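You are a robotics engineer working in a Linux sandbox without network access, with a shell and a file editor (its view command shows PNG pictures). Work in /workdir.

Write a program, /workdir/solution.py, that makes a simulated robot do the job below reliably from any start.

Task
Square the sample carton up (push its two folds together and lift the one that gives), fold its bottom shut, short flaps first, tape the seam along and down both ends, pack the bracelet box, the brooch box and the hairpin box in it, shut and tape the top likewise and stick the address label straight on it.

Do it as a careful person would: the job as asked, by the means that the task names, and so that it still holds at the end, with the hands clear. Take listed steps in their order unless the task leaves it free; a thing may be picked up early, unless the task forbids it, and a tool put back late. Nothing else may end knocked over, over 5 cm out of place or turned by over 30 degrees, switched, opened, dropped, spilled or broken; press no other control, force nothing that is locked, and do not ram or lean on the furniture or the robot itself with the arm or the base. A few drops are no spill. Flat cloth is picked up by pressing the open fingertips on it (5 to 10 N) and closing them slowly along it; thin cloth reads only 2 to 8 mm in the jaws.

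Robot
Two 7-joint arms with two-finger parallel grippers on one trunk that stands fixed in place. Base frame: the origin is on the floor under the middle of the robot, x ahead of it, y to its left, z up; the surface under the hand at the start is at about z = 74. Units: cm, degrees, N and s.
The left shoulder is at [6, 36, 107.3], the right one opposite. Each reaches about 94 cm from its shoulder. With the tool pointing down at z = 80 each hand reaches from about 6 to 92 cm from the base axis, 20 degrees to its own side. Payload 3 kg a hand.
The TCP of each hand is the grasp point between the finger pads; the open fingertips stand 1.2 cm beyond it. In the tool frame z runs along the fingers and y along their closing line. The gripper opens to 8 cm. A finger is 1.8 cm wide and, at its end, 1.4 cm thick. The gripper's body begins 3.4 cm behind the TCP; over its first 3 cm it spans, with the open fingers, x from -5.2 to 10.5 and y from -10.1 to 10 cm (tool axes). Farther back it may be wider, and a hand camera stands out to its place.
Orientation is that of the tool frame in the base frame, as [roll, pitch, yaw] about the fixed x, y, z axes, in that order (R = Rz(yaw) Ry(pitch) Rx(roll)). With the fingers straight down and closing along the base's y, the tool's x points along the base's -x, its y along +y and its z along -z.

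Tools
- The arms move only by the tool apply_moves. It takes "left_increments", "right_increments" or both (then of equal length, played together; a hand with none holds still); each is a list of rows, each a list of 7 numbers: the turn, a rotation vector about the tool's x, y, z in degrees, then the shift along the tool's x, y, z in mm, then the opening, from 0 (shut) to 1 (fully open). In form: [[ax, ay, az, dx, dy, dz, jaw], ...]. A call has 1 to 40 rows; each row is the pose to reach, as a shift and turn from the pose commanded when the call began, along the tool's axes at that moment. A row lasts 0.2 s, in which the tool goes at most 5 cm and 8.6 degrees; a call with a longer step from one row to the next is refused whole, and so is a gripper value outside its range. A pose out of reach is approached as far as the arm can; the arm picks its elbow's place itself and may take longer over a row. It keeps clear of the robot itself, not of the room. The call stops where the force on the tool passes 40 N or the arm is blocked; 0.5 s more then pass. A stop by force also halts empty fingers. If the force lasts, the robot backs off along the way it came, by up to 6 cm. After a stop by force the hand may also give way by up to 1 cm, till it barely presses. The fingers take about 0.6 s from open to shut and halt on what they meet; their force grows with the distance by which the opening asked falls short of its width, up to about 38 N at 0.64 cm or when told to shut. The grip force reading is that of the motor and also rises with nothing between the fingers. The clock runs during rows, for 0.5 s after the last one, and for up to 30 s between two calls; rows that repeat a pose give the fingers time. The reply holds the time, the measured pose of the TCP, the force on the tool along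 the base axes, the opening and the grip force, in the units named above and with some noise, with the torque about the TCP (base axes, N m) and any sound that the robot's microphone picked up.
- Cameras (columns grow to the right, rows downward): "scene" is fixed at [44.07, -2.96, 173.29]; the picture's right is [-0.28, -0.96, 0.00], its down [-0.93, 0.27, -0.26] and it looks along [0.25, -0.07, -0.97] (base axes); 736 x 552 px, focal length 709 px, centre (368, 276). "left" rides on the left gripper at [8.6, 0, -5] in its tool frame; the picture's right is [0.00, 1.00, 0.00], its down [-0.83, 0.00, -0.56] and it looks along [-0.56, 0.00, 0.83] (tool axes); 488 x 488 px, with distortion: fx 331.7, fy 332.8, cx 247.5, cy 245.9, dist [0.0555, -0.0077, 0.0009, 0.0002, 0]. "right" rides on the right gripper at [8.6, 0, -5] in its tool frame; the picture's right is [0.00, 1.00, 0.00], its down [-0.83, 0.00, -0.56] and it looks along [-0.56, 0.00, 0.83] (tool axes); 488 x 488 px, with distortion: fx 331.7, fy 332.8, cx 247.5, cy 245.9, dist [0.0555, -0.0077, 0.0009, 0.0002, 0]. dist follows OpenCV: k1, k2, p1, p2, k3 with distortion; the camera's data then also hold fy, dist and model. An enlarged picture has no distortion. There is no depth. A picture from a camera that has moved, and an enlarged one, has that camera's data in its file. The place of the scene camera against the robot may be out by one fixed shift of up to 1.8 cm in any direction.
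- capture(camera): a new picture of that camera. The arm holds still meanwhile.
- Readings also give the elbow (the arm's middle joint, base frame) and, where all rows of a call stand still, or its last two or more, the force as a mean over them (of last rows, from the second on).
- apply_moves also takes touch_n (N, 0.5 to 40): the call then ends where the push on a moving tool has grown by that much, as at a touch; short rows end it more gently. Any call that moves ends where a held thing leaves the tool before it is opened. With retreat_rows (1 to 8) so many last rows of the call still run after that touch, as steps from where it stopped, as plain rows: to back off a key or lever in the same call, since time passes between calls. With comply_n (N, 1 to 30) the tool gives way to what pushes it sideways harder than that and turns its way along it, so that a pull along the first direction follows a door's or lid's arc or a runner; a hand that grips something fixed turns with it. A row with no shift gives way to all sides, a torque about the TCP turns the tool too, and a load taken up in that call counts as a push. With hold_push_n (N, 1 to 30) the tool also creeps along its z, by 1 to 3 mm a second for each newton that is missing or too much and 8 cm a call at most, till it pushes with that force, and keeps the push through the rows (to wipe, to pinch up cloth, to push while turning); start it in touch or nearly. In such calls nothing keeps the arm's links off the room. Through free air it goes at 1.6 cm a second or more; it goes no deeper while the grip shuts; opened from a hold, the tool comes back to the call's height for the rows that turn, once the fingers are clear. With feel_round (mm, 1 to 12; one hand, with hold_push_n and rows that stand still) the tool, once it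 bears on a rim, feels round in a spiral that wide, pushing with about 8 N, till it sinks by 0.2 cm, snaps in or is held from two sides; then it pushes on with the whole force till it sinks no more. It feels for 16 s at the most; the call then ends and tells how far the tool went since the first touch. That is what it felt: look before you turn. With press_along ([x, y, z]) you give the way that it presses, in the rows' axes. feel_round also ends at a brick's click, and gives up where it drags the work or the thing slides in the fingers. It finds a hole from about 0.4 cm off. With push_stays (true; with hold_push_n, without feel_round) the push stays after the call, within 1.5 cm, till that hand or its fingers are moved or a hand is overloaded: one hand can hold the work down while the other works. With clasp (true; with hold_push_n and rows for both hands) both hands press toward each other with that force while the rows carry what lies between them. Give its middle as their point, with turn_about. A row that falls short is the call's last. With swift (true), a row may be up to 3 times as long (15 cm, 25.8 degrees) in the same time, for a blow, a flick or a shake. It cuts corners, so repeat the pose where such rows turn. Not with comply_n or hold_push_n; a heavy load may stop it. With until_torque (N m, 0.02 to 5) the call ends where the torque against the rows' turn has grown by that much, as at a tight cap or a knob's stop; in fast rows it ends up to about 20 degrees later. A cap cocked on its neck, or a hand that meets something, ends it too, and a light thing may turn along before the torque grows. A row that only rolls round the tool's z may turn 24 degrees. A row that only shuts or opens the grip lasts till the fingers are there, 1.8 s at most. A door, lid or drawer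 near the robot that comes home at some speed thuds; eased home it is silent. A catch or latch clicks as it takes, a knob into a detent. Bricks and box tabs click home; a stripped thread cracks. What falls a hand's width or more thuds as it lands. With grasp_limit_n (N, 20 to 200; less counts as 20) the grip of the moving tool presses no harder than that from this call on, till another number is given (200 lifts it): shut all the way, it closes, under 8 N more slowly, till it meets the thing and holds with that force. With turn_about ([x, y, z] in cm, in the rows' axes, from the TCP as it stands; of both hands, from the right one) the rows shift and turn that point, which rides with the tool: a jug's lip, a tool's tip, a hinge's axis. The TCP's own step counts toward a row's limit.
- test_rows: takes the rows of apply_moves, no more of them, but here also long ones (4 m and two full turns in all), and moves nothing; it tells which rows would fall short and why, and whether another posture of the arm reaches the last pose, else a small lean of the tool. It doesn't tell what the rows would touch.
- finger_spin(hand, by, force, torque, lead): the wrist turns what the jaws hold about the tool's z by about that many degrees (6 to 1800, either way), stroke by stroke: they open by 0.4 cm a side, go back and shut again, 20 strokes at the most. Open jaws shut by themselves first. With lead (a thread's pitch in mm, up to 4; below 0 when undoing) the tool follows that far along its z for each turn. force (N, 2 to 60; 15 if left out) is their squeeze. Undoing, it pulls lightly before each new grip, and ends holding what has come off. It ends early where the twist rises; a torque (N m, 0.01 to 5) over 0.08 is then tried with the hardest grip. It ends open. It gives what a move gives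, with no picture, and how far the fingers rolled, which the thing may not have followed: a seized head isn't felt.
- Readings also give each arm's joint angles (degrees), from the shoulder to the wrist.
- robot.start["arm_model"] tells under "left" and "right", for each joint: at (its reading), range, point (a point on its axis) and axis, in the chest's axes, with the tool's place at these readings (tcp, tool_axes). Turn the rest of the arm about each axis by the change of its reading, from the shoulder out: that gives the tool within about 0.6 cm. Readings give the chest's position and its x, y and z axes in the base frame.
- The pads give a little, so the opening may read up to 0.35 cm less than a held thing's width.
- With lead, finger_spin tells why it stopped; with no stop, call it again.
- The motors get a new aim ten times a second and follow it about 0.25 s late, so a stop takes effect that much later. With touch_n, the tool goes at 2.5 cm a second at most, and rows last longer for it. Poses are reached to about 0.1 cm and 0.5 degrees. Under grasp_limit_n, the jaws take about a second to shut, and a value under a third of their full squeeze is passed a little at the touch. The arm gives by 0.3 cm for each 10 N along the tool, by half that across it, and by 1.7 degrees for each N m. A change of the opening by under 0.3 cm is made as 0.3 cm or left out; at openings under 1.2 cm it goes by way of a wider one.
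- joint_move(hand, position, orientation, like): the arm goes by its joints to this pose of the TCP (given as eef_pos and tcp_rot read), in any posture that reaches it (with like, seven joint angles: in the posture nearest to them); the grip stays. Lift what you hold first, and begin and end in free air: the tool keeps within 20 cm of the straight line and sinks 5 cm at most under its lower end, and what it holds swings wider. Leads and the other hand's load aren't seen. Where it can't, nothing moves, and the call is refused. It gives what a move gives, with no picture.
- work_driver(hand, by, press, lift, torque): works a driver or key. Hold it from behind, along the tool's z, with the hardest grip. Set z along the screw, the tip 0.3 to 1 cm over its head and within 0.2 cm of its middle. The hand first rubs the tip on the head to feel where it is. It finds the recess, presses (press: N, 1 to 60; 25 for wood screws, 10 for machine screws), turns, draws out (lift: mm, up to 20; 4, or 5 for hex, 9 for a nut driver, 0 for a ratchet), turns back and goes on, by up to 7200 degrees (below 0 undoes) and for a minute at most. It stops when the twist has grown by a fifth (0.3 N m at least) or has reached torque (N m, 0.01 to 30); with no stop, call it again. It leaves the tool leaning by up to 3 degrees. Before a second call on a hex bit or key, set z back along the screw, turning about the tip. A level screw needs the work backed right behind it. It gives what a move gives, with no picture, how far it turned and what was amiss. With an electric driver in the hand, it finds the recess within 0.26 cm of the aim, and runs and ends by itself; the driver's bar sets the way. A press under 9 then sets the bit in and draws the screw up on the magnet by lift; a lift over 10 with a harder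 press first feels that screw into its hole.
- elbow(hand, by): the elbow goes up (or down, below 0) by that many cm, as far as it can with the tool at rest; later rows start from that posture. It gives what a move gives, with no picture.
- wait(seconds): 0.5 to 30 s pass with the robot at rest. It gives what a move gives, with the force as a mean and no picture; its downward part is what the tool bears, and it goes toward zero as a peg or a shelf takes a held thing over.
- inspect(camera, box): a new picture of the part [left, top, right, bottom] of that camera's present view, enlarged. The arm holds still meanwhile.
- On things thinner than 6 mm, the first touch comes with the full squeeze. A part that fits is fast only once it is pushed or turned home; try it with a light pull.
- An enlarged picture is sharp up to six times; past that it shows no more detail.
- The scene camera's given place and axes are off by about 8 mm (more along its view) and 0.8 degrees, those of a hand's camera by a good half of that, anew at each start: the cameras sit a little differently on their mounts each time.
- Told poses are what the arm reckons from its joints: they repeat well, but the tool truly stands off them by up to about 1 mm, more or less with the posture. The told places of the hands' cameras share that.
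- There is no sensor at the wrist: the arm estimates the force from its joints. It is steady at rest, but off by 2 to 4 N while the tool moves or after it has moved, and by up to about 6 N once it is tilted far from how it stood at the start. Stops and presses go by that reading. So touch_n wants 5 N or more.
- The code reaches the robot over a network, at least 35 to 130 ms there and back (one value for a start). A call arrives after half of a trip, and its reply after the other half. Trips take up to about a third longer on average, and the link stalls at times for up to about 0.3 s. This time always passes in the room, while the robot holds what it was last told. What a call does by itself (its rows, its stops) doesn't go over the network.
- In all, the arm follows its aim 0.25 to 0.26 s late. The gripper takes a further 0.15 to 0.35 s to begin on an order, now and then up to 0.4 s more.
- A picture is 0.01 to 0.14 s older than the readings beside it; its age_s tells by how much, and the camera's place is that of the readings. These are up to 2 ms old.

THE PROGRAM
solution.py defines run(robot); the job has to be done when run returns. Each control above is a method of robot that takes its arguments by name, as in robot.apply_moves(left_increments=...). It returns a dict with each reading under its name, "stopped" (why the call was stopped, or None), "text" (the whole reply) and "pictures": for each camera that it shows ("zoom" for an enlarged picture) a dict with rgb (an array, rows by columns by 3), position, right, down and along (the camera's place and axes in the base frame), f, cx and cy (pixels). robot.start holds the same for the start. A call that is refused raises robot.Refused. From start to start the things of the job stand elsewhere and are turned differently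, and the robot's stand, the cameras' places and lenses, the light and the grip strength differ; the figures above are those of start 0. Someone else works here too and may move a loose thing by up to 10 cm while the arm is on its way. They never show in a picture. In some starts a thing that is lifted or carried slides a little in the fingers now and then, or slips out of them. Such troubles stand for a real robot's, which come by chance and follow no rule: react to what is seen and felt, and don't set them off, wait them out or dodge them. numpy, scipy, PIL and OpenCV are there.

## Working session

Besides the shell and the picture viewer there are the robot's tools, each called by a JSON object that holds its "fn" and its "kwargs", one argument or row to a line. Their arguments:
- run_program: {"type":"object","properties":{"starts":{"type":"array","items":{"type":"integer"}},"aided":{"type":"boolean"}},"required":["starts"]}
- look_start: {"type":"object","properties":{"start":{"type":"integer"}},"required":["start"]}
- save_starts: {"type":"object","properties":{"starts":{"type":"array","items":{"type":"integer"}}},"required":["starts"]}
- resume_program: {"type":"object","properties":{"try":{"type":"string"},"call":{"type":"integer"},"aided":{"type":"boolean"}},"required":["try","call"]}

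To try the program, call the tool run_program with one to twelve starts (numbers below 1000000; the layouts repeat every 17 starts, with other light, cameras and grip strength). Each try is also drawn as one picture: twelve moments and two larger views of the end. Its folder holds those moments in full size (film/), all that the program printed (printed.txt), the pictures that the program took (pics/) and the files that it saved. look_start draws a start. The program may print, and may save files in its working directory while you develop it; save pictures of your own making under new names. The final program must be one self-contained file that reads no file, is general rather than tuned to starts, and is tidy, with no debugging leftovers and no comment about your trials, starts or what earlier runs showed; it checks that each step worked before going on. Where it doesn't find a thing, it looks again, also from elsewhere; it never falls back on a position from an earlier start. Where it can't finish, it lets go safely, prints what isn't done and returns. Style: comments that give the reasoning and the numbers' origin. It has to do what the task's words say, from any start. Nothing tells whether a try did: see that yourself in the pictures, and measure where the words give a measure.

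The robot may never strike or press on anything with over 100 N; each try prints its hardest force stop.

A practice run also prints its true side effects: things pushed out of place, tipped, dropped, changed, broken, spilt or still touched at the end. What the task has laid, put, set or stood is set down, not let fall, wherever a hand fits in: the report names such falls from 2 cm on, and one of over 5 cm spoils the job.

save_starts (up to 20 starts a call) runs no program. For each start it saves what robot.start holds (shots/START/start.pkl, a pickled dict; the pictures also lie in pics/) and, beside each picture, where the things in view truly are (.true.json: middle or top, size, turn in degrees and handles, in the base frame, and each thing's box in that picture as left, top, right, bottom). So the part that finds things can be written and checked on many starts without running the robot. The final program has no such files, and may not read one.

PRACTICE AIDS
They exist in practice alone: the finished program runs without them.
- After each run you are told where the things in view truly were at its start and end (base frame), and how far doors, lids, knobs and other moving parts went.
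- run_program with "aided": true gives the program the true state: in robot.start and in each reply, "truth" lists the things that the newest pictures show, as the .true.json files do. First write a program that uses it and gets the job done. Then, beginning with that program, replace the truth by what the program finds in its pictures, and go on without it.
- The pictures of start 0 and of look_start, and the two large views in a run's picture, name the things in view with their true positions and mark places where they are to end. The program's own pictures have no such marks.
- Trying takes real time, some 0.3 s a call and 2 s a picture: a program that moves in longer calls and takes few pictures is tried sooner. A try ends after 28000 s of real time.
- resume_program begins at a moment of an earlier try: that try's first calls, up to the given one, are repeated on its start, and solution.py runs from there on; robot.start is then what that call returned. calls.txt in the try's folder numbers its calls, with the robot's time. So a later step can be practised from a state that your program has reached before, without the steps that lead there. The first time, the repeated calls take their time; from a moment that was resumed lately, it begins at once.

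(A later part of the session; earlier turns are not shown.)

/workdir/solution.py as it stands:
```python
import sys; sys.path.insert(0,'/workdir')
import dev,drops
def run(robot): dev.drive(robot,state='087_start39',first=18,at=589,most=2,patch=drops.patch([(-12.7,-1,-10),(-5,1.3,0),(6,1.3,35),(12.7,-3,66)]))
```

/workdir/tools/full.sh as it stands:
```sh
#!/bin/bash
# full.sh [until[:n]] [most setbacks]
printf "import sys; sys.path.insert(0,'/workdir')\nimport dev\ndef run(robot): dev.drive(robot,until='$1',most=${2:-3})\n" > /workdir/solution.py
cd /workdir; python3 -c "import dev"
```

```bash
cd /workdir && sed -n 660,960p src/d_job.py; cat dev.py
```

```text
        return min(clearance(gun.place(GUN_OUTLINE), self.solids(but='gun')) - 1, self.tail_grip(gun)[0])

    def free_gun(self):
        """Slide a fallen gun by its roll toward the open part of the table."""
        gun, blocks = self.gun, self.solids(but='gun')
        roll = gun.place(ROLL) + (2.4 if gun_rest(gun).startswith('plate') else 5.35) * Z

        def merit(shift):
            passing = min(clearance((gun + t * shift).place(GUN_OUTLINE), blocks) for t in (0.3, 0.6))
            return (self.gun_room(gun + shift) + 2 * min(passing, 0.5) + min(self.eyes.margin(roll + shift) - 12, 0)
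                    - 0.15 * np.linalg.norm(level(gun.p + shift) - (58, -55, 0)))
        shift = max((d * direction(heading) for d in (7, 14) for heading in range(0, 360, 20)), key=merit)
        self.nudge(roll, shift, blocks)
        self.take_stock(1)

    def right_gun(self):
        """Hang a fallen gun from the tail of its handle and lay it down again, plate down, where it can be taken."""
        arms, gun, blocks = self.arms, self.gun, self.solids(but='gun')
        rest, u = gun_rest(gun), unit(level(gun.R[:, 0]))
        flip = 1 if rest in ('plate down', 'on its roller') else -1
        _, side, pose = self.tail_grip(gun)
        arms.park('left')
        arms.hop({'right': pose + 14 * Z}, max(104, self.carton.height + 14))
        self.grasp_handle(gun.inverse() @ pose)
        length = NOSE_TIP[0] - TAIL[0] + 0.7      # it creeps a little in the jaws
        ahead = direction(0 if side * flip < 0 else -20)       # so the last joint has room

        def rising(nose, toward, angle, lean, camera):
            """The hand holds the tail of a gun that stands on its nose, at this angle from the vertical."""
            back, up = length * sind(angle), length * cosd(angle) - NOSE_TIP[2] * sind(angle)
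            return Pose(level(nose) - back * toward + (TABLE + up) * Z, tool(toward, lean, camera))
        # The nose stays on the table till the jaws' friction lifts it, some 20 degrees short of the vertical.
        tail = arms.aim['right'].p
        arms.go('right', arms.column('right', Pose(tail, arms.aim['right'].R), tail[2] + 12)
                + arms.column('right', Pose(tail + 12 * Z, upright(side * u)), TABLE + length + 3), step=1)
        camera = side * flip * ahead
        nose = max((vec(76, y, 0) for y in (-58, -66, -50, -74)),
                   key=lambda nose: min(3, clearance(nose + TABLE * Z + spots(-14 * X, 34, 20), blocks)))
        hanging = spots(0 * X, 16, 16, 4) + length * Z
        arms.carry('right', rising(nose - 8 * ahead, ahead, 0, 0, camera) + 3 * Z, hanging, blocks)
        # Leaning the hand brings the nose ahead on whichever side it hung. On the arc that follows, the
        # nose comes down at the same spot whatever its angle.
        arms.go('right', [rising(nose, ahead, 0, 40, camera) + 2 * Z] + [
            rising(nose, ahead, angle, np.interp(angle, (25, 55), (40, 12)), camera) for angle in range(0, 91, 10)], step=1.5)
        laid = arms.aim['right']
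        if not rest.startswith('plate'):
            # Taken across the plate, it now stands on its roller. Past 20 degrees it tips onto the plate.
            arms.go('right', Pose(laid.p + 1.5 * Z + 3 * np.cross(Z, ahead), turned(ahead, -35) @ laid.R), turn=3)
        arms.grip('right', OPEN)
        arms.go('right', [arms.aim['right'] + (-5 * arms.aim['right'].R[:, 2]), laid.opened(OPEN) + (16 * Z + 8 * ahead)], settle=2)
        self.gun = self.eyes.gun(self.eyes.look('right'), lying_at(
            nose - (length + TAIL[0]) * ahead + GUN_RESTS['plate down'][0].p, heading_of(ahead)))

    # ------------------------------------------------------------ taping

    def check_tape(self):
        gaps = self.eyes.tape_gaps(self.view_carton(), self.carton)
        if not gaps:
            self.taped.add(self.carton.stage)
        return gaps

    def tape_seam(self):
        """Roll the tape up the right end wall, along the seam and down the left end wall, and cut it there."""
        if min(self.carton.flaps[side] for side in LONG_FLAPS) > 80 and not self.check_tape():
            return
        self.shut_long_flaps()
        arms, eyes, k = self.arms, self.eyes, self.carton
        top, grip = k.rim + 0.2, gun_grip()
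        self.next_carton = k.folded(near=40, far=40)

        def roller(s, up, lean=0):
            """The roller's axle s along the way from the middle and `up` over the top; the gun leans forward."""
            R = turned(-k.n, lean) @ np.column_stack([-Z, k.a, -k.n])
            return Pose(k.c - s * k.a + (top + up) * Z - R @ ROLLER, R) @ grip

        def way_back():
            """Clear of the carton, over its top if need be, and home by the legs that the gun has come."""
            held = arms.aim['right'] @ grip.inverse()
            legs = [leg[::-1] for leg in self.gun_way(self.gun_home, grip)[::-1]]
            s = (k.c - held.place(ROLLER)) @ k.a
            if held.p[1] < -44:
                return legs[2 if held.heading > -45 else 1:]
            if s < -11:
                return [[roller(-19, -3)]] + legs
            return [[roller(s + 3, 3.5, 30), roller(0, 3.5), roller(-19, 3.5)]] + legs
        self.take_gun()
        self.put_down = lambda: self.lay_gun(grip, way_back())
        arms.shift('right', 4.5 * Z, step=1.5)
        self.carry_gun(self.gun_way(self.gun, grip))
        arms.go('right', roller(-16, 0.8), settle=3)
        facing, own = eyes.look(*HANDS)
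        turn = eyes.gun_turn(facing, own.tool)
        grip = gun_grip(eyes.gun_slide(own, turn), turn)
        arms.go('right', roller(-15, -5.3, -10))
        # The axle is 12.55 from the middle when the roller touches an end wall; the rest is pressure. Sideways
        # the gun yields in the jaws at about 5 N, so the way leads ever deeper to keep that force up.
        arms.go('right', [roller(-13.2, -5.3, -10), roller(-11.1, -5.3, -10)], step=0.4, settle=2)
        arms.go('right', roller(-10.4, -0.7, -10), step=0.4, settle=1)
        # The roller would catch on the flaps' edge: it passes 0.5 cm over it and then comes down.
        arms.go('right', [roller(-12.2, -0.3, -5), roller(-12.2, 0.8), roller(-11.6, 1.8), roller(-10.6, 1.8)], step=0.4)
        arms.go('right', roller(-10.6, 1.0), step=0.3, settle=2)
        arms.go('right', roller(-2, 1.0), step=0.7)

        # The tape now holds the flaps. The left hand clears the way and steadies the carton from the far side.
        hold = Pose(k.c - 2 * k.a + 6.3 * k.n + (top + 1.5) * Z, tool(-k.n, 35, -Z), 4.8)
        arms.go('left', [arms.aim['left'] + 6 * Z, replace(arms.aim['left'], p=k.c - 16 * k.a + 14 * k.n + (top + 12) * Z)])
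        arms.swing('left', hold + (6 * Z + 3 * k.n), [-20, 60, 50, 80, 20, 90, -110])
        arms.go('left', hold + 1 * Z)
        arms.go('left', hold + (-1 * Z), step=0.4, settle=2)
        grip = gun_grip(eyes.gun_slide(*eyes.look('right'), turn), turn)
        # The blade trails the roller: the gun leans forward to keep it off the wall, and back again to cut.
        # Leaning, it yields in the jaws, so the roller goes well past the edge before it comes down.
        arms.go('right', [roller(3, 1, 20), roller(9, 1, 50)], step=1, turn=3)
        arms.go('right', [roller(11.5, 1, 55), roller(13.4, 0.8, 62), roller(13.2, -0.6, 66), roller(11.6, -0.8, 66),
                          roller(11.2, -2, 66), roller(11, -5, 66)], step=0.4, turn=2, settle=2)
        arms.go('right', [roller(11.4, -5, 54), roller(11.5, -5, 46), roller(11.9, -5, 30)], step=0.5, turn=2, settle=2)
        arms.go('right', roller(15, -5, 30), step=0.5)
        arms.shift('left', 8 * Z + 3 * k.n)
        self.lay_gun(grip, way_back())
        gaps = self.check_tape()
        if gaps:
            raise Snag('there is no tape ' + ' or '.join(gaps))

    def turn_over(self):
        """Clamp the end walls between the open hands and roll the carton over about its seam."""
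        arms, k = self.arms, self.carton
        held = 84.5         # a little below the weight's middle, clear of the walls' lower edge
        stood = TABLE + k.rim + CARD - held

        def both(c, z, roll, pitch, off=0):
            poses = {}
            for hand in ('right', 'left'):
                m, edge = k.inward(hand), 0.9 * np.sign(pitch)
                R = tool(m, 90 - pitch, Z)
                # 0.5 cm inside the wall's face gives a clamping force of about 12 N.
                p = (0.5 - 11.36 - off) * m + edge * Z - R @ vec(edge, 0, TIP)
                poses[hand] = Pose(c + z * Z, turned(k.a, roll)) @ Pose(p, R, OPEN)
            return poses
        arms.hop(both(k.c, held, 0, 26, 5), 106, {'right': [9, 46, -8, 94, 56, 88, 32], 'left': [16, 24, 16, 136, 144, 41, 8]})
        arms.move(both(k.c, held, 0, 26), step=0.5, settle=2)
        to = self.work_place
        turned_over = Carton(to, k.heading, 'upright', 180 - k.skew)
        self.next_carton, self.put_down = turned_over, functools.partial(self.lower, *HANDS)
        way = [both(k.c, held + 4, 0, 20)] + [both(to, 94, roll, 0) for roll in (0, 60, 120, 180)] + [both(to, stood + 3, 180, -40)]
        arms.move({hand: [poses[hand] for poses in way] for hand in HANDS}, step=2, turn=6)
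        arms.move(both(to, stood - 0.3, 180, -40), step=0.15, touch_n=6)
        self.put_down = None
        arms.move({hand: arms.aim[hand] + (-3 * k.inward(hand)) for hand in HANDS}, step=0.7)
        self.carton = turned_over
        self.view_carton()

    # ------------------------------------------------------------ label

    def label_grip(self):
        # Any flatter than 50 degrees from the vertical, the hand's body would meet the table.
        R = tool(X, 50, Y)
        return self.label @ Pose(vec(1.6 - LABEL[0] / 2, 0, 0.3) - TIP * R[:, 2], R, 3.6)

    def room_at_label(self, shift=0 * X):
        """What the shut carton, so shifted, leaves of the room that the hand needs before the label."""
        k, pose = self.carton, self.label_grip()
        hand = np.vstack([self.arms.outline('left', pose + back * self.label.R[:, 0]) for back in (0, -3, -6)])
        return clearance(hand, [(lying_at(k.c + shift + (TABLE + 5) * Z, k.heading), vec(LONG, WIDE, WALL) + CARD)])

    def make_room_at_label(self):
        """Slide the shut carton aside by as little as will do."""
        self.view_carton()
        k, others = self.carton, self.solids(but='carton')

        def merit(shift):
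            outline = lying_at(k.c + shift + TABLE * Z, k.heading).place(spots(0 * X, LONG, WIDE))
            return min(self.room_at_label(shift), self.eyes.margin(outline).min() + 2, clearance(outline, others), 3)
        shift = max((d * direction(heading) for d in range(3, 22, 2) for heading in range(-180, -44, 15)), key=merit)
        self.nudge(k.c + (k.rim + CARD / 2) * Z, shift, others, OPEN)
        self.carton = replace(k, c=k.c + shift)
        self.view_carton()

    def stick_label(self):
        """Peel the label off by its overhang and lay it, far end first, along the top's far flap."""
        arms = self.arms
        arms.park('right')
        pose, u = self.label_grip(), self.label.R[:, 0]
        arms.hop({'left': pose + (9 * Z - 6 * u)}, 102, {'left': [-heading_of(pose.p - SHOULDER['left']) - 40, 58, 48, 95, -125, 35, 12]})
        for attempt in range(3):
            was, self.label = self.label, self.eyes.label(self.eyes.look('left'), self.label)
            pose, u = self.label_grip(), self.label.R[:, 0]
            if self.room_at_label() < 0.5:
                return
            if np.linalg.norm(self.label.p - was.p) < 1.5:
                break
            arms.go('left', pose + (9 * Z - 6 * u), settle=2)
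        arms.go('left', pose + (1 * Z - 4 * u))
        arms.go('left', pose, step=1)
        arms.grip('left', 0)
        arms.go('left', [pose.opened(0) + rise for rise in (2 * Z, 5 * Z + u, 9 * Z + 2 * u, 15 * Z + 2 * u)], step=1)
        self.view_carton(hands=['right'], apart=22)
        k = self.carton
        top = k.rim + CARD / 2

        def lay(along, up, gap=0):
            return Pose(k.c + WIDE / 4 * k.n + along * k.a + (top + up) * Z, tool(k.a, 50, k.n), gap)

        def dab(along, up, lean):
            return tip_at(k.c + WIDE / 4 * k.n + along * k.a + (top + up) * Z, tool(-k.a, lean, k.a), 0.9 * (lean > 0), 3.2)
        # Its free end hangs 7.2 cm ahead of the TCP and 8.6 cm below it.
        arms.go('left', lay(-1.7, 13))
        arms.go('left', [lay(-1.7, 8.8), lay(-2, 8.2), lay(-3.2, 6), lay(-4.4, 4), lay(-5, 2.6)], step=0.7)
        # The glue holds the lower finger too: the right hand pins the label while the left one pulls away.
        arms.go('right', [dab(8, 8, 20), dab(4, 1, 20)])
        arms.go('right', dab(4, -0.4, 20), step=0.4, settle=2)
        arms.grip('left', 1)
        arms.go('left', [lay(-6.5, 2.8, 1), lay(-8.5, 3.5, 1), lay(-12, 8, 1), lay(-14, 14, 1)], step=0.5)
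        arms.park('left')
        for along in (4.6, 2.3, 0, -2.3, -4.6):
            arms.go('right', [arms.aim['right'] + 2 * Z, dab(along, 1.5, 0)])
            arms.go('right', dab(along, -0.3, 0), step=0.5, settle=3)
        self.eyes.stuck_label(self.view_carton(), lying_at(k.c + WIDE / 4 * k.n + top * Z, k.heading))
        self.labelled = True

    # ------------------------------------------------------------ all of it

    def next_step(self):
        """What the state of the things calls for."""
        k = self.carton
        if self.gun_home and not self.gun_in_place():
            if not self.gun_ready():
                return self.right_gun if self.gun_room(self.gun) > 1 else self.free_gun
            if 'upright' in self.taped:
                return self.put_gun_back
        if k.stage != 'upright' and self.boxes_in_the_way():
            return self.clear_workplace
        if k.stage == 'lying':
            return self.drag_flat if not self.lies_in_place(2.5, 7) else self.open_tube if k.skew < 10 else self.stand_tube
        if 'upright' in self.taped:
            return None if self.labelled else self.stick_label if self.room_at_label() > 0.5 else self.make_room_at_label
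        if k.skew < 80:
            return self.square_up
        if not self.stands_in_place():
            return self.slide_carton
        if k.stage in self.taped:
            return self.turn_over
        if k.stage == 'upright' and self.boxes:
            return self.spread_long_flaps if max(k.flaps[side] for side in LONG_FLAPS) > -50 else self.pack
        return self.tape_seam if k.stage in self.creased else self.crease_short_flaps

    def let_go(self):
        """Set down what is held, open the jaws, and draw the hands back and up."""
        arms = self.arms
        put_down, self.put_down = self.put_down, None
        if put_down and not arms.dropped:
            with contextlib.suppress(*self.troubles):
                put_down()
        arms.dropped = False
        for hand in HANDS:
            with contextlib.suppress(*self.troubles):
                arms.grip(hand, min(OPEN, arms.width(hand) + 2), grasp_limit_n=200)
                if arms.aim[hand].p[2] < 104:
                    arms.shift(hand, -4 * arms.aim[hand].R[:, 2], step=1)
                    arms.rise(110, hand)
            if arms.aim[hand].p[2] < 104:
                with contextlib.suppress(*self.troubles):
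                    arms.unwind(hand, 110)

    def left_undone(self):
        parts = {'shutting and taping the bottom': 'bottom up' in self.taped,
                 **{f'packing the {name} box': name in self.packed for name in BOXES},
                 'shutting and taping the top': 'upright' in self.taped, 'sticking the label on': self.labelled}
        return [part for part, done in parts.items() if not done]

    def do(self, step):
        step()

    def work(self):
        """Work through the steps; after a setback let go, look round and go on from what is seen."""
        for setbacks in range(10):
            try:
                self.take_stock(setbacks)
                for _ in range(30):
                    step = self.next_step()
                    if not step:
                        return
                    self.do(step)
            except self.troubles as trouble:
                print('Setback:', trouble)
                self.let_go()


def run(robot):
    job = Job(robot)
    job.work()
    with contextlib.suppress(*job.troubles):
        job.arms.park(*HANDS)
    undone = job.left_undone()
    print('Not done: ' + ', '.join(undone) + '.' if undone else 'The carton is packed, taped and labelled.')
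"""dev driver: logging, comparison with truth, dumps, resume"""
import sys, pickle, os, traceback, time, builtins
sys.path.insert(0,'/workdir')
src=''.join(open(f'/workdir/src/{f}').read() for f in sorted(os.listdir('/workdir/src')) if f.endswith('.py'))
if not os.path.exists('/workdir/prog.py') or open('/workdir/prog.py').read()!=src: open('/workdir/prog.py','w').write(src)
import prog as P
from prog import *
np.set_printoptions(precision=2, suppress=True, linewidth=150)
class D: q=['right']; live=False; n=0; truth={}; seen={}; step=''; last=None
def log(*a):
    if D.live:
        with open('log.txt','a') as f: builtins.print(*a, file=f)
def fmt(v,n=1): return '['+' '.join(f'{x:.{n}f}' for x in v)+']'
WATCH=('blue tape gun','label feeder','bracelet box','brooch box','hairpin box','sample carton')
def note(rep):
    for t in rep.get('truth') or []:
        k=t['name'].replace('sample carton ',''); old=D.truth.get(k)
        if k in WATCH and old and np.linalg.norm(np.subtract(t['centre'],old['centre']))>1.5: log(f"#  moved {k} {fmt(old['centre'])} y{old['yaw']:.0f} (#{D.seen[k]}) -> {fmt(t['centre'])} y{t['yaw']:.0f} t{t['tilt']}")
        D.truth[k]=t; D.seen[k]=D.n
_call=P.Arms.call
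def call(self,control,**kw):
    D.n+=1
    try: rep=_call(self,control,**kw)
    except self.robot.Refused as e: log(f'#{D.n} REFUSED {control}',e); D.n-=1; raise
    if control in ('apply_moves','joint_move','wait','elbow'):
        hs=[h for h in HANDS if h+'_increments' in kw or kw.get('hand')==h] or HANDS
        o=''
        for h in hs:
            o+=f" {h[0].upper()}{fmt(self.pose(h).p)} F{fmt(self.force(h),0)} w{self.width(h):.1f}"+(f"/{rep[h+'_grip_force']:.0f}" if rep[h+'_grip_force']>3 else '')
            q=np.array(rep[h+'_joint angles']); lo=np.array([-164,-99,-164,6,-164,-33,-209]); hi=np.array([164,99,164,174,164,179,119])
            if control in ('joint_move','elbow') or np.minimum(q-lo,hi-q).min()<8 or (D.q and h in D.q): o+=' q'+fmt(q,0)+f" el{rep[h+'_elbow'][2]:.0f}"
        extra=[l[:170] for l in rep['text'].split('\n') if not l.startswith(('left_','right_','clock','chest','left joints','right joints','stop','truth'))]
        log(f"#{D.n} {control[0]}{o}",(rep['stopped'] or '')[8:110],*extra)
    note(rep)
    return rep
P.Arms.call=call
def fresh(k): return D.seen.get(k,-9)>=D.n-3
def tpose(t,off=0): return lying_at(t['centre'],t['yaw']+off)
def true_box(name,guess=None): return tpose(D.truth[name+' box'],90)
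def true_gun():
    t=D.truth['blue tape gun']; h,c=vec(*t['handles'][0]),vec(*t['centre']); yaw=t['yaw']; best=None
    for pitch in range(-60,61):
        for sg in (1,-1):
            cr=cosd(t['tilt'])/cosd(pitch)
            if abs(cr)>1.002: continue
            R=turned(Z,yaw)@turned(Y,pitch)@turned(X,sg*math.degrees(math.acos(np.clip(cr,-1,1)))); e=np.linalg.norm(h+R@vec(9.3,1.7,0)-c)
            e+=max(0,73.7-min((h+R@p)[2]-r for p,r in ((ROLLER,1.2),(vec(-5.7,0,0),1))))
            if best is None or e<best[0]: best=e,R
    return Pose(h,best[1])
def rpy(g): return fmt(Rotation.from_matrix(g.R).as_euler('xyz',degrees=True),0)
def true_held(tl):
    t=D.truth['blue tape gun']; h,c=tl.inverse().place([t['handles'][0],t['centre']]); u=unit((c-h)*(1,0,1)); v=-Y
    return Pose((h+c-9.3*u)/2*(1,0,1),np.column_stack([u,v,np.cross(u,v)])).inverse()
def true_label(): return tpose(D.truth['address label'],90)
def true_carton(g):
    t=D.truth['sample carton']; a=direction(t['yaw']); n=np.cross(Z,a)
    sk=[(D.seen[k],v(D.truth[k]['now'])) for k,v in (('left wall',lambda x:x),('right wall',lambda x:x),('back wall',lambda x:180-x)) if k in D.truth]
    sk=max(sk)[1] if sk else 2
    c=level(t['centre'])
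    if g.stage=='lying': return replace(g,c=c+7.5*cosd(sk)*a,heading=t['yaw'],skew=sk)
    w='bottom' if g.stage=='bottom up' else 'top'
    names=dict(left='left',right='right',near='front',far='back') if w=='bottom' else dict(left='left',right='right',near='back',far='front')
    fl={s:(D.truth[f'{k} {w} flap']['now'] if fresh(f'{k} {w} flap') else g.flaps[s]) for s,k in names.items()}
    if w=='bottom': c=c+7.5*direction(t['yaw']+sk)+0.18*n
    else: sk=180-sk; c=c-7.5*direction(t['yaw']+sk)-0.18*n
    return replace(g,c=c,heading=t['yaw'],skew=sk,flaps=fl)
def show(k): return f"{k.stage[:3]} {fmt(k.c[:2])} h{k.heading:.1f} sk{k.skew:.0f} "+' '.join(f'{s[0]}{v:.0f}' for s,v in k.flaps.items() if k.stage!='lying')
def dump(kind,views,**kw):
    if not D.live: return
    ps=[]
    for v in views:
        d=dict(v.data); d['png']=cv2.imencode('.png',d.pop('rgb'))[1]; d.pop('truth',None); ps.append(d)
    os.makedirs('looks',exist_ok=True)
    pickle.dump(dict(kind=kind,step=D.step,pictures=ps,truth={k:v for k,v in D.truth.items() if fresh(k)},**kw),open(f'looks/{D.n:04d}_{kind}.pkl','wb'))
_vi=P.View.__init__
def vi(self,picture,hand,tl,cam): _vi(self,picture,hand,tl,cam); self.data={**picture,'hand':hand,'tool':(tl.p,tl.R,tl.gap)}
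P.View.__init__=vi
_acc=P.Eyes.accept
def acc(self,what,found,*a): D.last=found; return _acc(self,what,found,*a)
P.Eyes.accept=acc
def tell(what,p,truth,key,period=360,more=''):
    o=f'e{D.last.edges:.2f} c{D.last.colour:.2f}'; bad=False
    try:
        t=truth(); t=lying_at(t.c,t.heading) if isinstance(t,Carton) else t
        d=(t.R.T@(p.p-t.p))[:2]; a=wrap(p.heading-t.heading,period); bad=fresh(key) and (np.abs(d).max()>0.6 or abs(a)>2.5)
        o=f"err{fmt(d)} {a:.1f} "+o+('' if fresh(key) else ' stale')+(f" tilt{D.truth[key]['tilt']}" if D.truth[key]['tilt'] not in(0,90,180) else '')
    except KeyError: pass
    log('!!' if bad else '  ',what,o,more)
def guarded(f):
    def g(self,*a,**k):
        try: return f(self,*a,**k)
        except Snag as e: log('!! unseen',e,f'e{D.last.edges:.2f} c{D.last.colour:.2f} #{D.n}' if D.last else ''); raise
    return g
def T(f):
    try: return f()
    except KeyError: return None
class Eyes2(P.Eyes):
    def calibrate(self,views):
        dump('survey',views); pickle.dump(D.truth,open('looks/survey_truth.pk','wb')); super().calibrate(views); pickle.dump(self.cameras,open('cameras.pk','wb'))
    @guarded
    def gun(self,views,guess=None,fallen=False):
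        t=T(true_gun); dump('gun' if guess else 'stock',views,guess=guess,true=t)
        if fallen and t: log('   true gun',fmt(t.p),rpy(t),'' if fresh('blue tape gun') else 'stale')
        r=super().gun(views,guess,fallen); tell(f'gun {fmt(r.p[:2])} {rpy(r)}',r,true_gun,'blue tape gun'); return r
    @guarded
    def label(self,views,guess=None):
        if guess: dump('label',views,guess=guess,true=T(true_label))
        r=super().label(views,guess); tell(f'label {fmt(r.p[:2])} {r.heading:.0f}',r,true_label,'address label'); return r
    @guarded
    def box(self,name,views,guess=None,*a):
        if guess: dump('box',views,guess=guess,true=T(lambda:true_box(name)),name=name)
        r=super().box(name,views,guess,*a); tell(f'{name} {fmt(r.p[:2])} {r.heading:.0f}',r,lambda:true_box(name),name+' box',180); return r
    @guarded
    def lying_carton(self,views,skew):
        r=super().lying_carton(views,skew); tell('carton '+show(r),lying_at(r.c,r.heading),lambda:true_carton(r),'sample carton'); return r
    @guarded
    def carton(self,views,guess,loose=()):
        t=T(lambda:true_carton(guess)); dump('carton',views,guess=guess,true=t,loose=loose); r=super().carton(views,guess,loose)
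        tell('carton '+show(r),lying_at(r.c,r.heading),lambda:true_carton(r),'sample carton',more='true '+' '.join(f"{(t.skew if n=='skew' else t.flaps[n]):.0f}" for n in loose) if t and loose else ''); return r
    @guarded
    def gun_turn(self,view,hand):
        dump('gunturn',[view],hand=hand,true=T(lambda:true_held(hand))); r=super().gun_turn(view,hand); log(f'   gun turn {r:.1f} e{D.last.edges:.2f}'); return r
    @guarded
    def gun_slide(self,view,turn):
        t=T(lambda:true_held(view.tool)); dump('gunslide',[view],true=t,turn=turn); s=super().gun_slide(view,turn); r=gun_grip(s,turn); sl=lambda g: math.degrees(math.asin(g.R[0,2]))
        if t: e=t.place(r.inverse().place(ROLLER))-ROLLER
        log('!!' if t and (abs(e[0])>.3 or abs(e[2])>.7) else '  ',f'gun slide {s:.2f} e{D.last.edges:.2f}',round(sl(r),1),*(['true',fmt(t.p,2),round(sl(t),1),'roller err',fmt(e)] if t else [])); return s
    @guarded
    def stuck_label(self,views,guess):
        dump('stuck',views,guess=guess); r=super().stuck_label(views,guess); q=guess.inverse()@r
        tell(f'stuck {fmt(q.p[:2])} {q.heading:.1f}',r,true_label,'address label',180); return r
class Halt(Exception): pass
class Job2(P.Job):
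    count=0; until=None; most=99
    def do(self,step):
        pickle.dump(dict(n=D.n,truth=D.truth,seen=D.seen,aim=self.arms.aim,job={k:v for k,v in self.__dict__.items() if k not in('arms','eyes','troubles','until','most') and not callable(v)},eyes={k:v for k,v in self.eyes.__dict__.items() if k!='arms'}),open(f'state{self.count}.pk','wb'))
        D.step=step.__name__
        if self.until and D.step==self.until[0]:
            self.until[1]-=1
            if self.until[1]<=0: raise Halt()
        log(f'STEP {self.count} {D.step} call {D.n}'); self.count+=1
        step()
    def take_stock(self,setbacks):
        if D.resumed: D.resumed=False; return
        D.step='stock'; super().take_stock(max(setbacks,int(self.carton is not None)))
    def let_go(self):
        e=sys.exc_info()[1]; tb=[f for f in traceback.extract_tb(e.__traceback__) if f.filename.endswith('prog.py')]
        log(f'!! SETBACK #{D.n}',str(e)[:140],' '.join(f'{f.name}:{f.lineno}' for f in tb[1:3]))
        self.most-=1
        if self.most<0: raise Halt()
        super().let_go()
    def check_packed(self,name,views):
        dump('packed',views,name=name,carton=self.carton); k=self.carton
        if name+' box' in D.truth:
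            t=D.truth[name+' box']; d=vec(*t['centre'])-k.c
            log('   packed',name,round(d@k.a,1),round(d@k.n,1),t['centre'][2],round(wrap(t['yaw']+90-k.heading,180)),t['tilt'])
        super().check_packed(name,views)
def drive(robot,state=None,first=0,until=None,most=3,patch=None,at=None):
    D.live=True; D.n=0; D.truth={}; D.seen={}; D.resumed=bool(state); D.last=None
    job=Job2(robot); job.eyes=Eyes2(job.arms); job.most=most
    if until: n,_,c=until.partition(':'); job.until=[n,int(c or 1)]
    if state:
        s=pickle.load(open(f'/workdir/runs/{state}/state{first}.pk','rb')); D.n=s['n']; D.truth=s['truth']; D.seen=s['seen']
        job.__dict__.update(s['job']); job.eyes.__dict__.update(s['eyes']); job.arms.aim=s['aim']; pickle.dump(job.eyes.cameras,open('cameras.pk','wb')); open('parent','w').write(state)
    if at: D.n=at; D.resumed=False; job.arms.aim={h:job.arms.pose(h) for h in HANDS}
    note(robot.start)
    if patch: patch(job)
    try:
        job.work(); job.arms.park(*HANDS); log('DONE',D.n,job.left_undone())
    except Halt: log('HALT',D.n)
    except Exception as e: log('!! CRASH',repr(e)[:200],''.join(traceback.format_tb(e.__traceback__)[-3:]))
```

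```bash
cd /workdir && sed -i "s/class D: q=\['right'\]/class D: q=[]/" dev.py && tools/full.sh "" 6 && cat solution.py && cat tools/bad.sh tools/story.sh && cp -r src view/src_093
```

```text
import sys; sys.path.insert(0,'/workdir')
import dev
def run(robot): dev.drive(robot,until='',most=6)
#!/bin/bash
# bad.sh run_glob: only the troubles
for r in $(ls -d /workdir/runs/$1* | sort -V); do echo "== $(basename $r) $(grep -c ^STEP $r/log.txt) steps; $(grep ^STEP $r/log.txt | tail -1); $(tail -1 $r/log.txt | cut -c1-80)"; grep -E "^!!|passed its limit" $r/log.txt | cut -c1-${2:-170} | head -${3:-12}; done
#!/bin/bash
r=$(ls -d /workdir/runs/${1}* | sort -V | tail -1); basename $r; grep -E "^(!!|STEP|HALT|DONE|   true gun|   gun \[|#[0-9]+ REF)" $r/log.txt | grep -v "SETBACK.*dropped" | cut -c1-${3:-130} | head -${2:-70}
```

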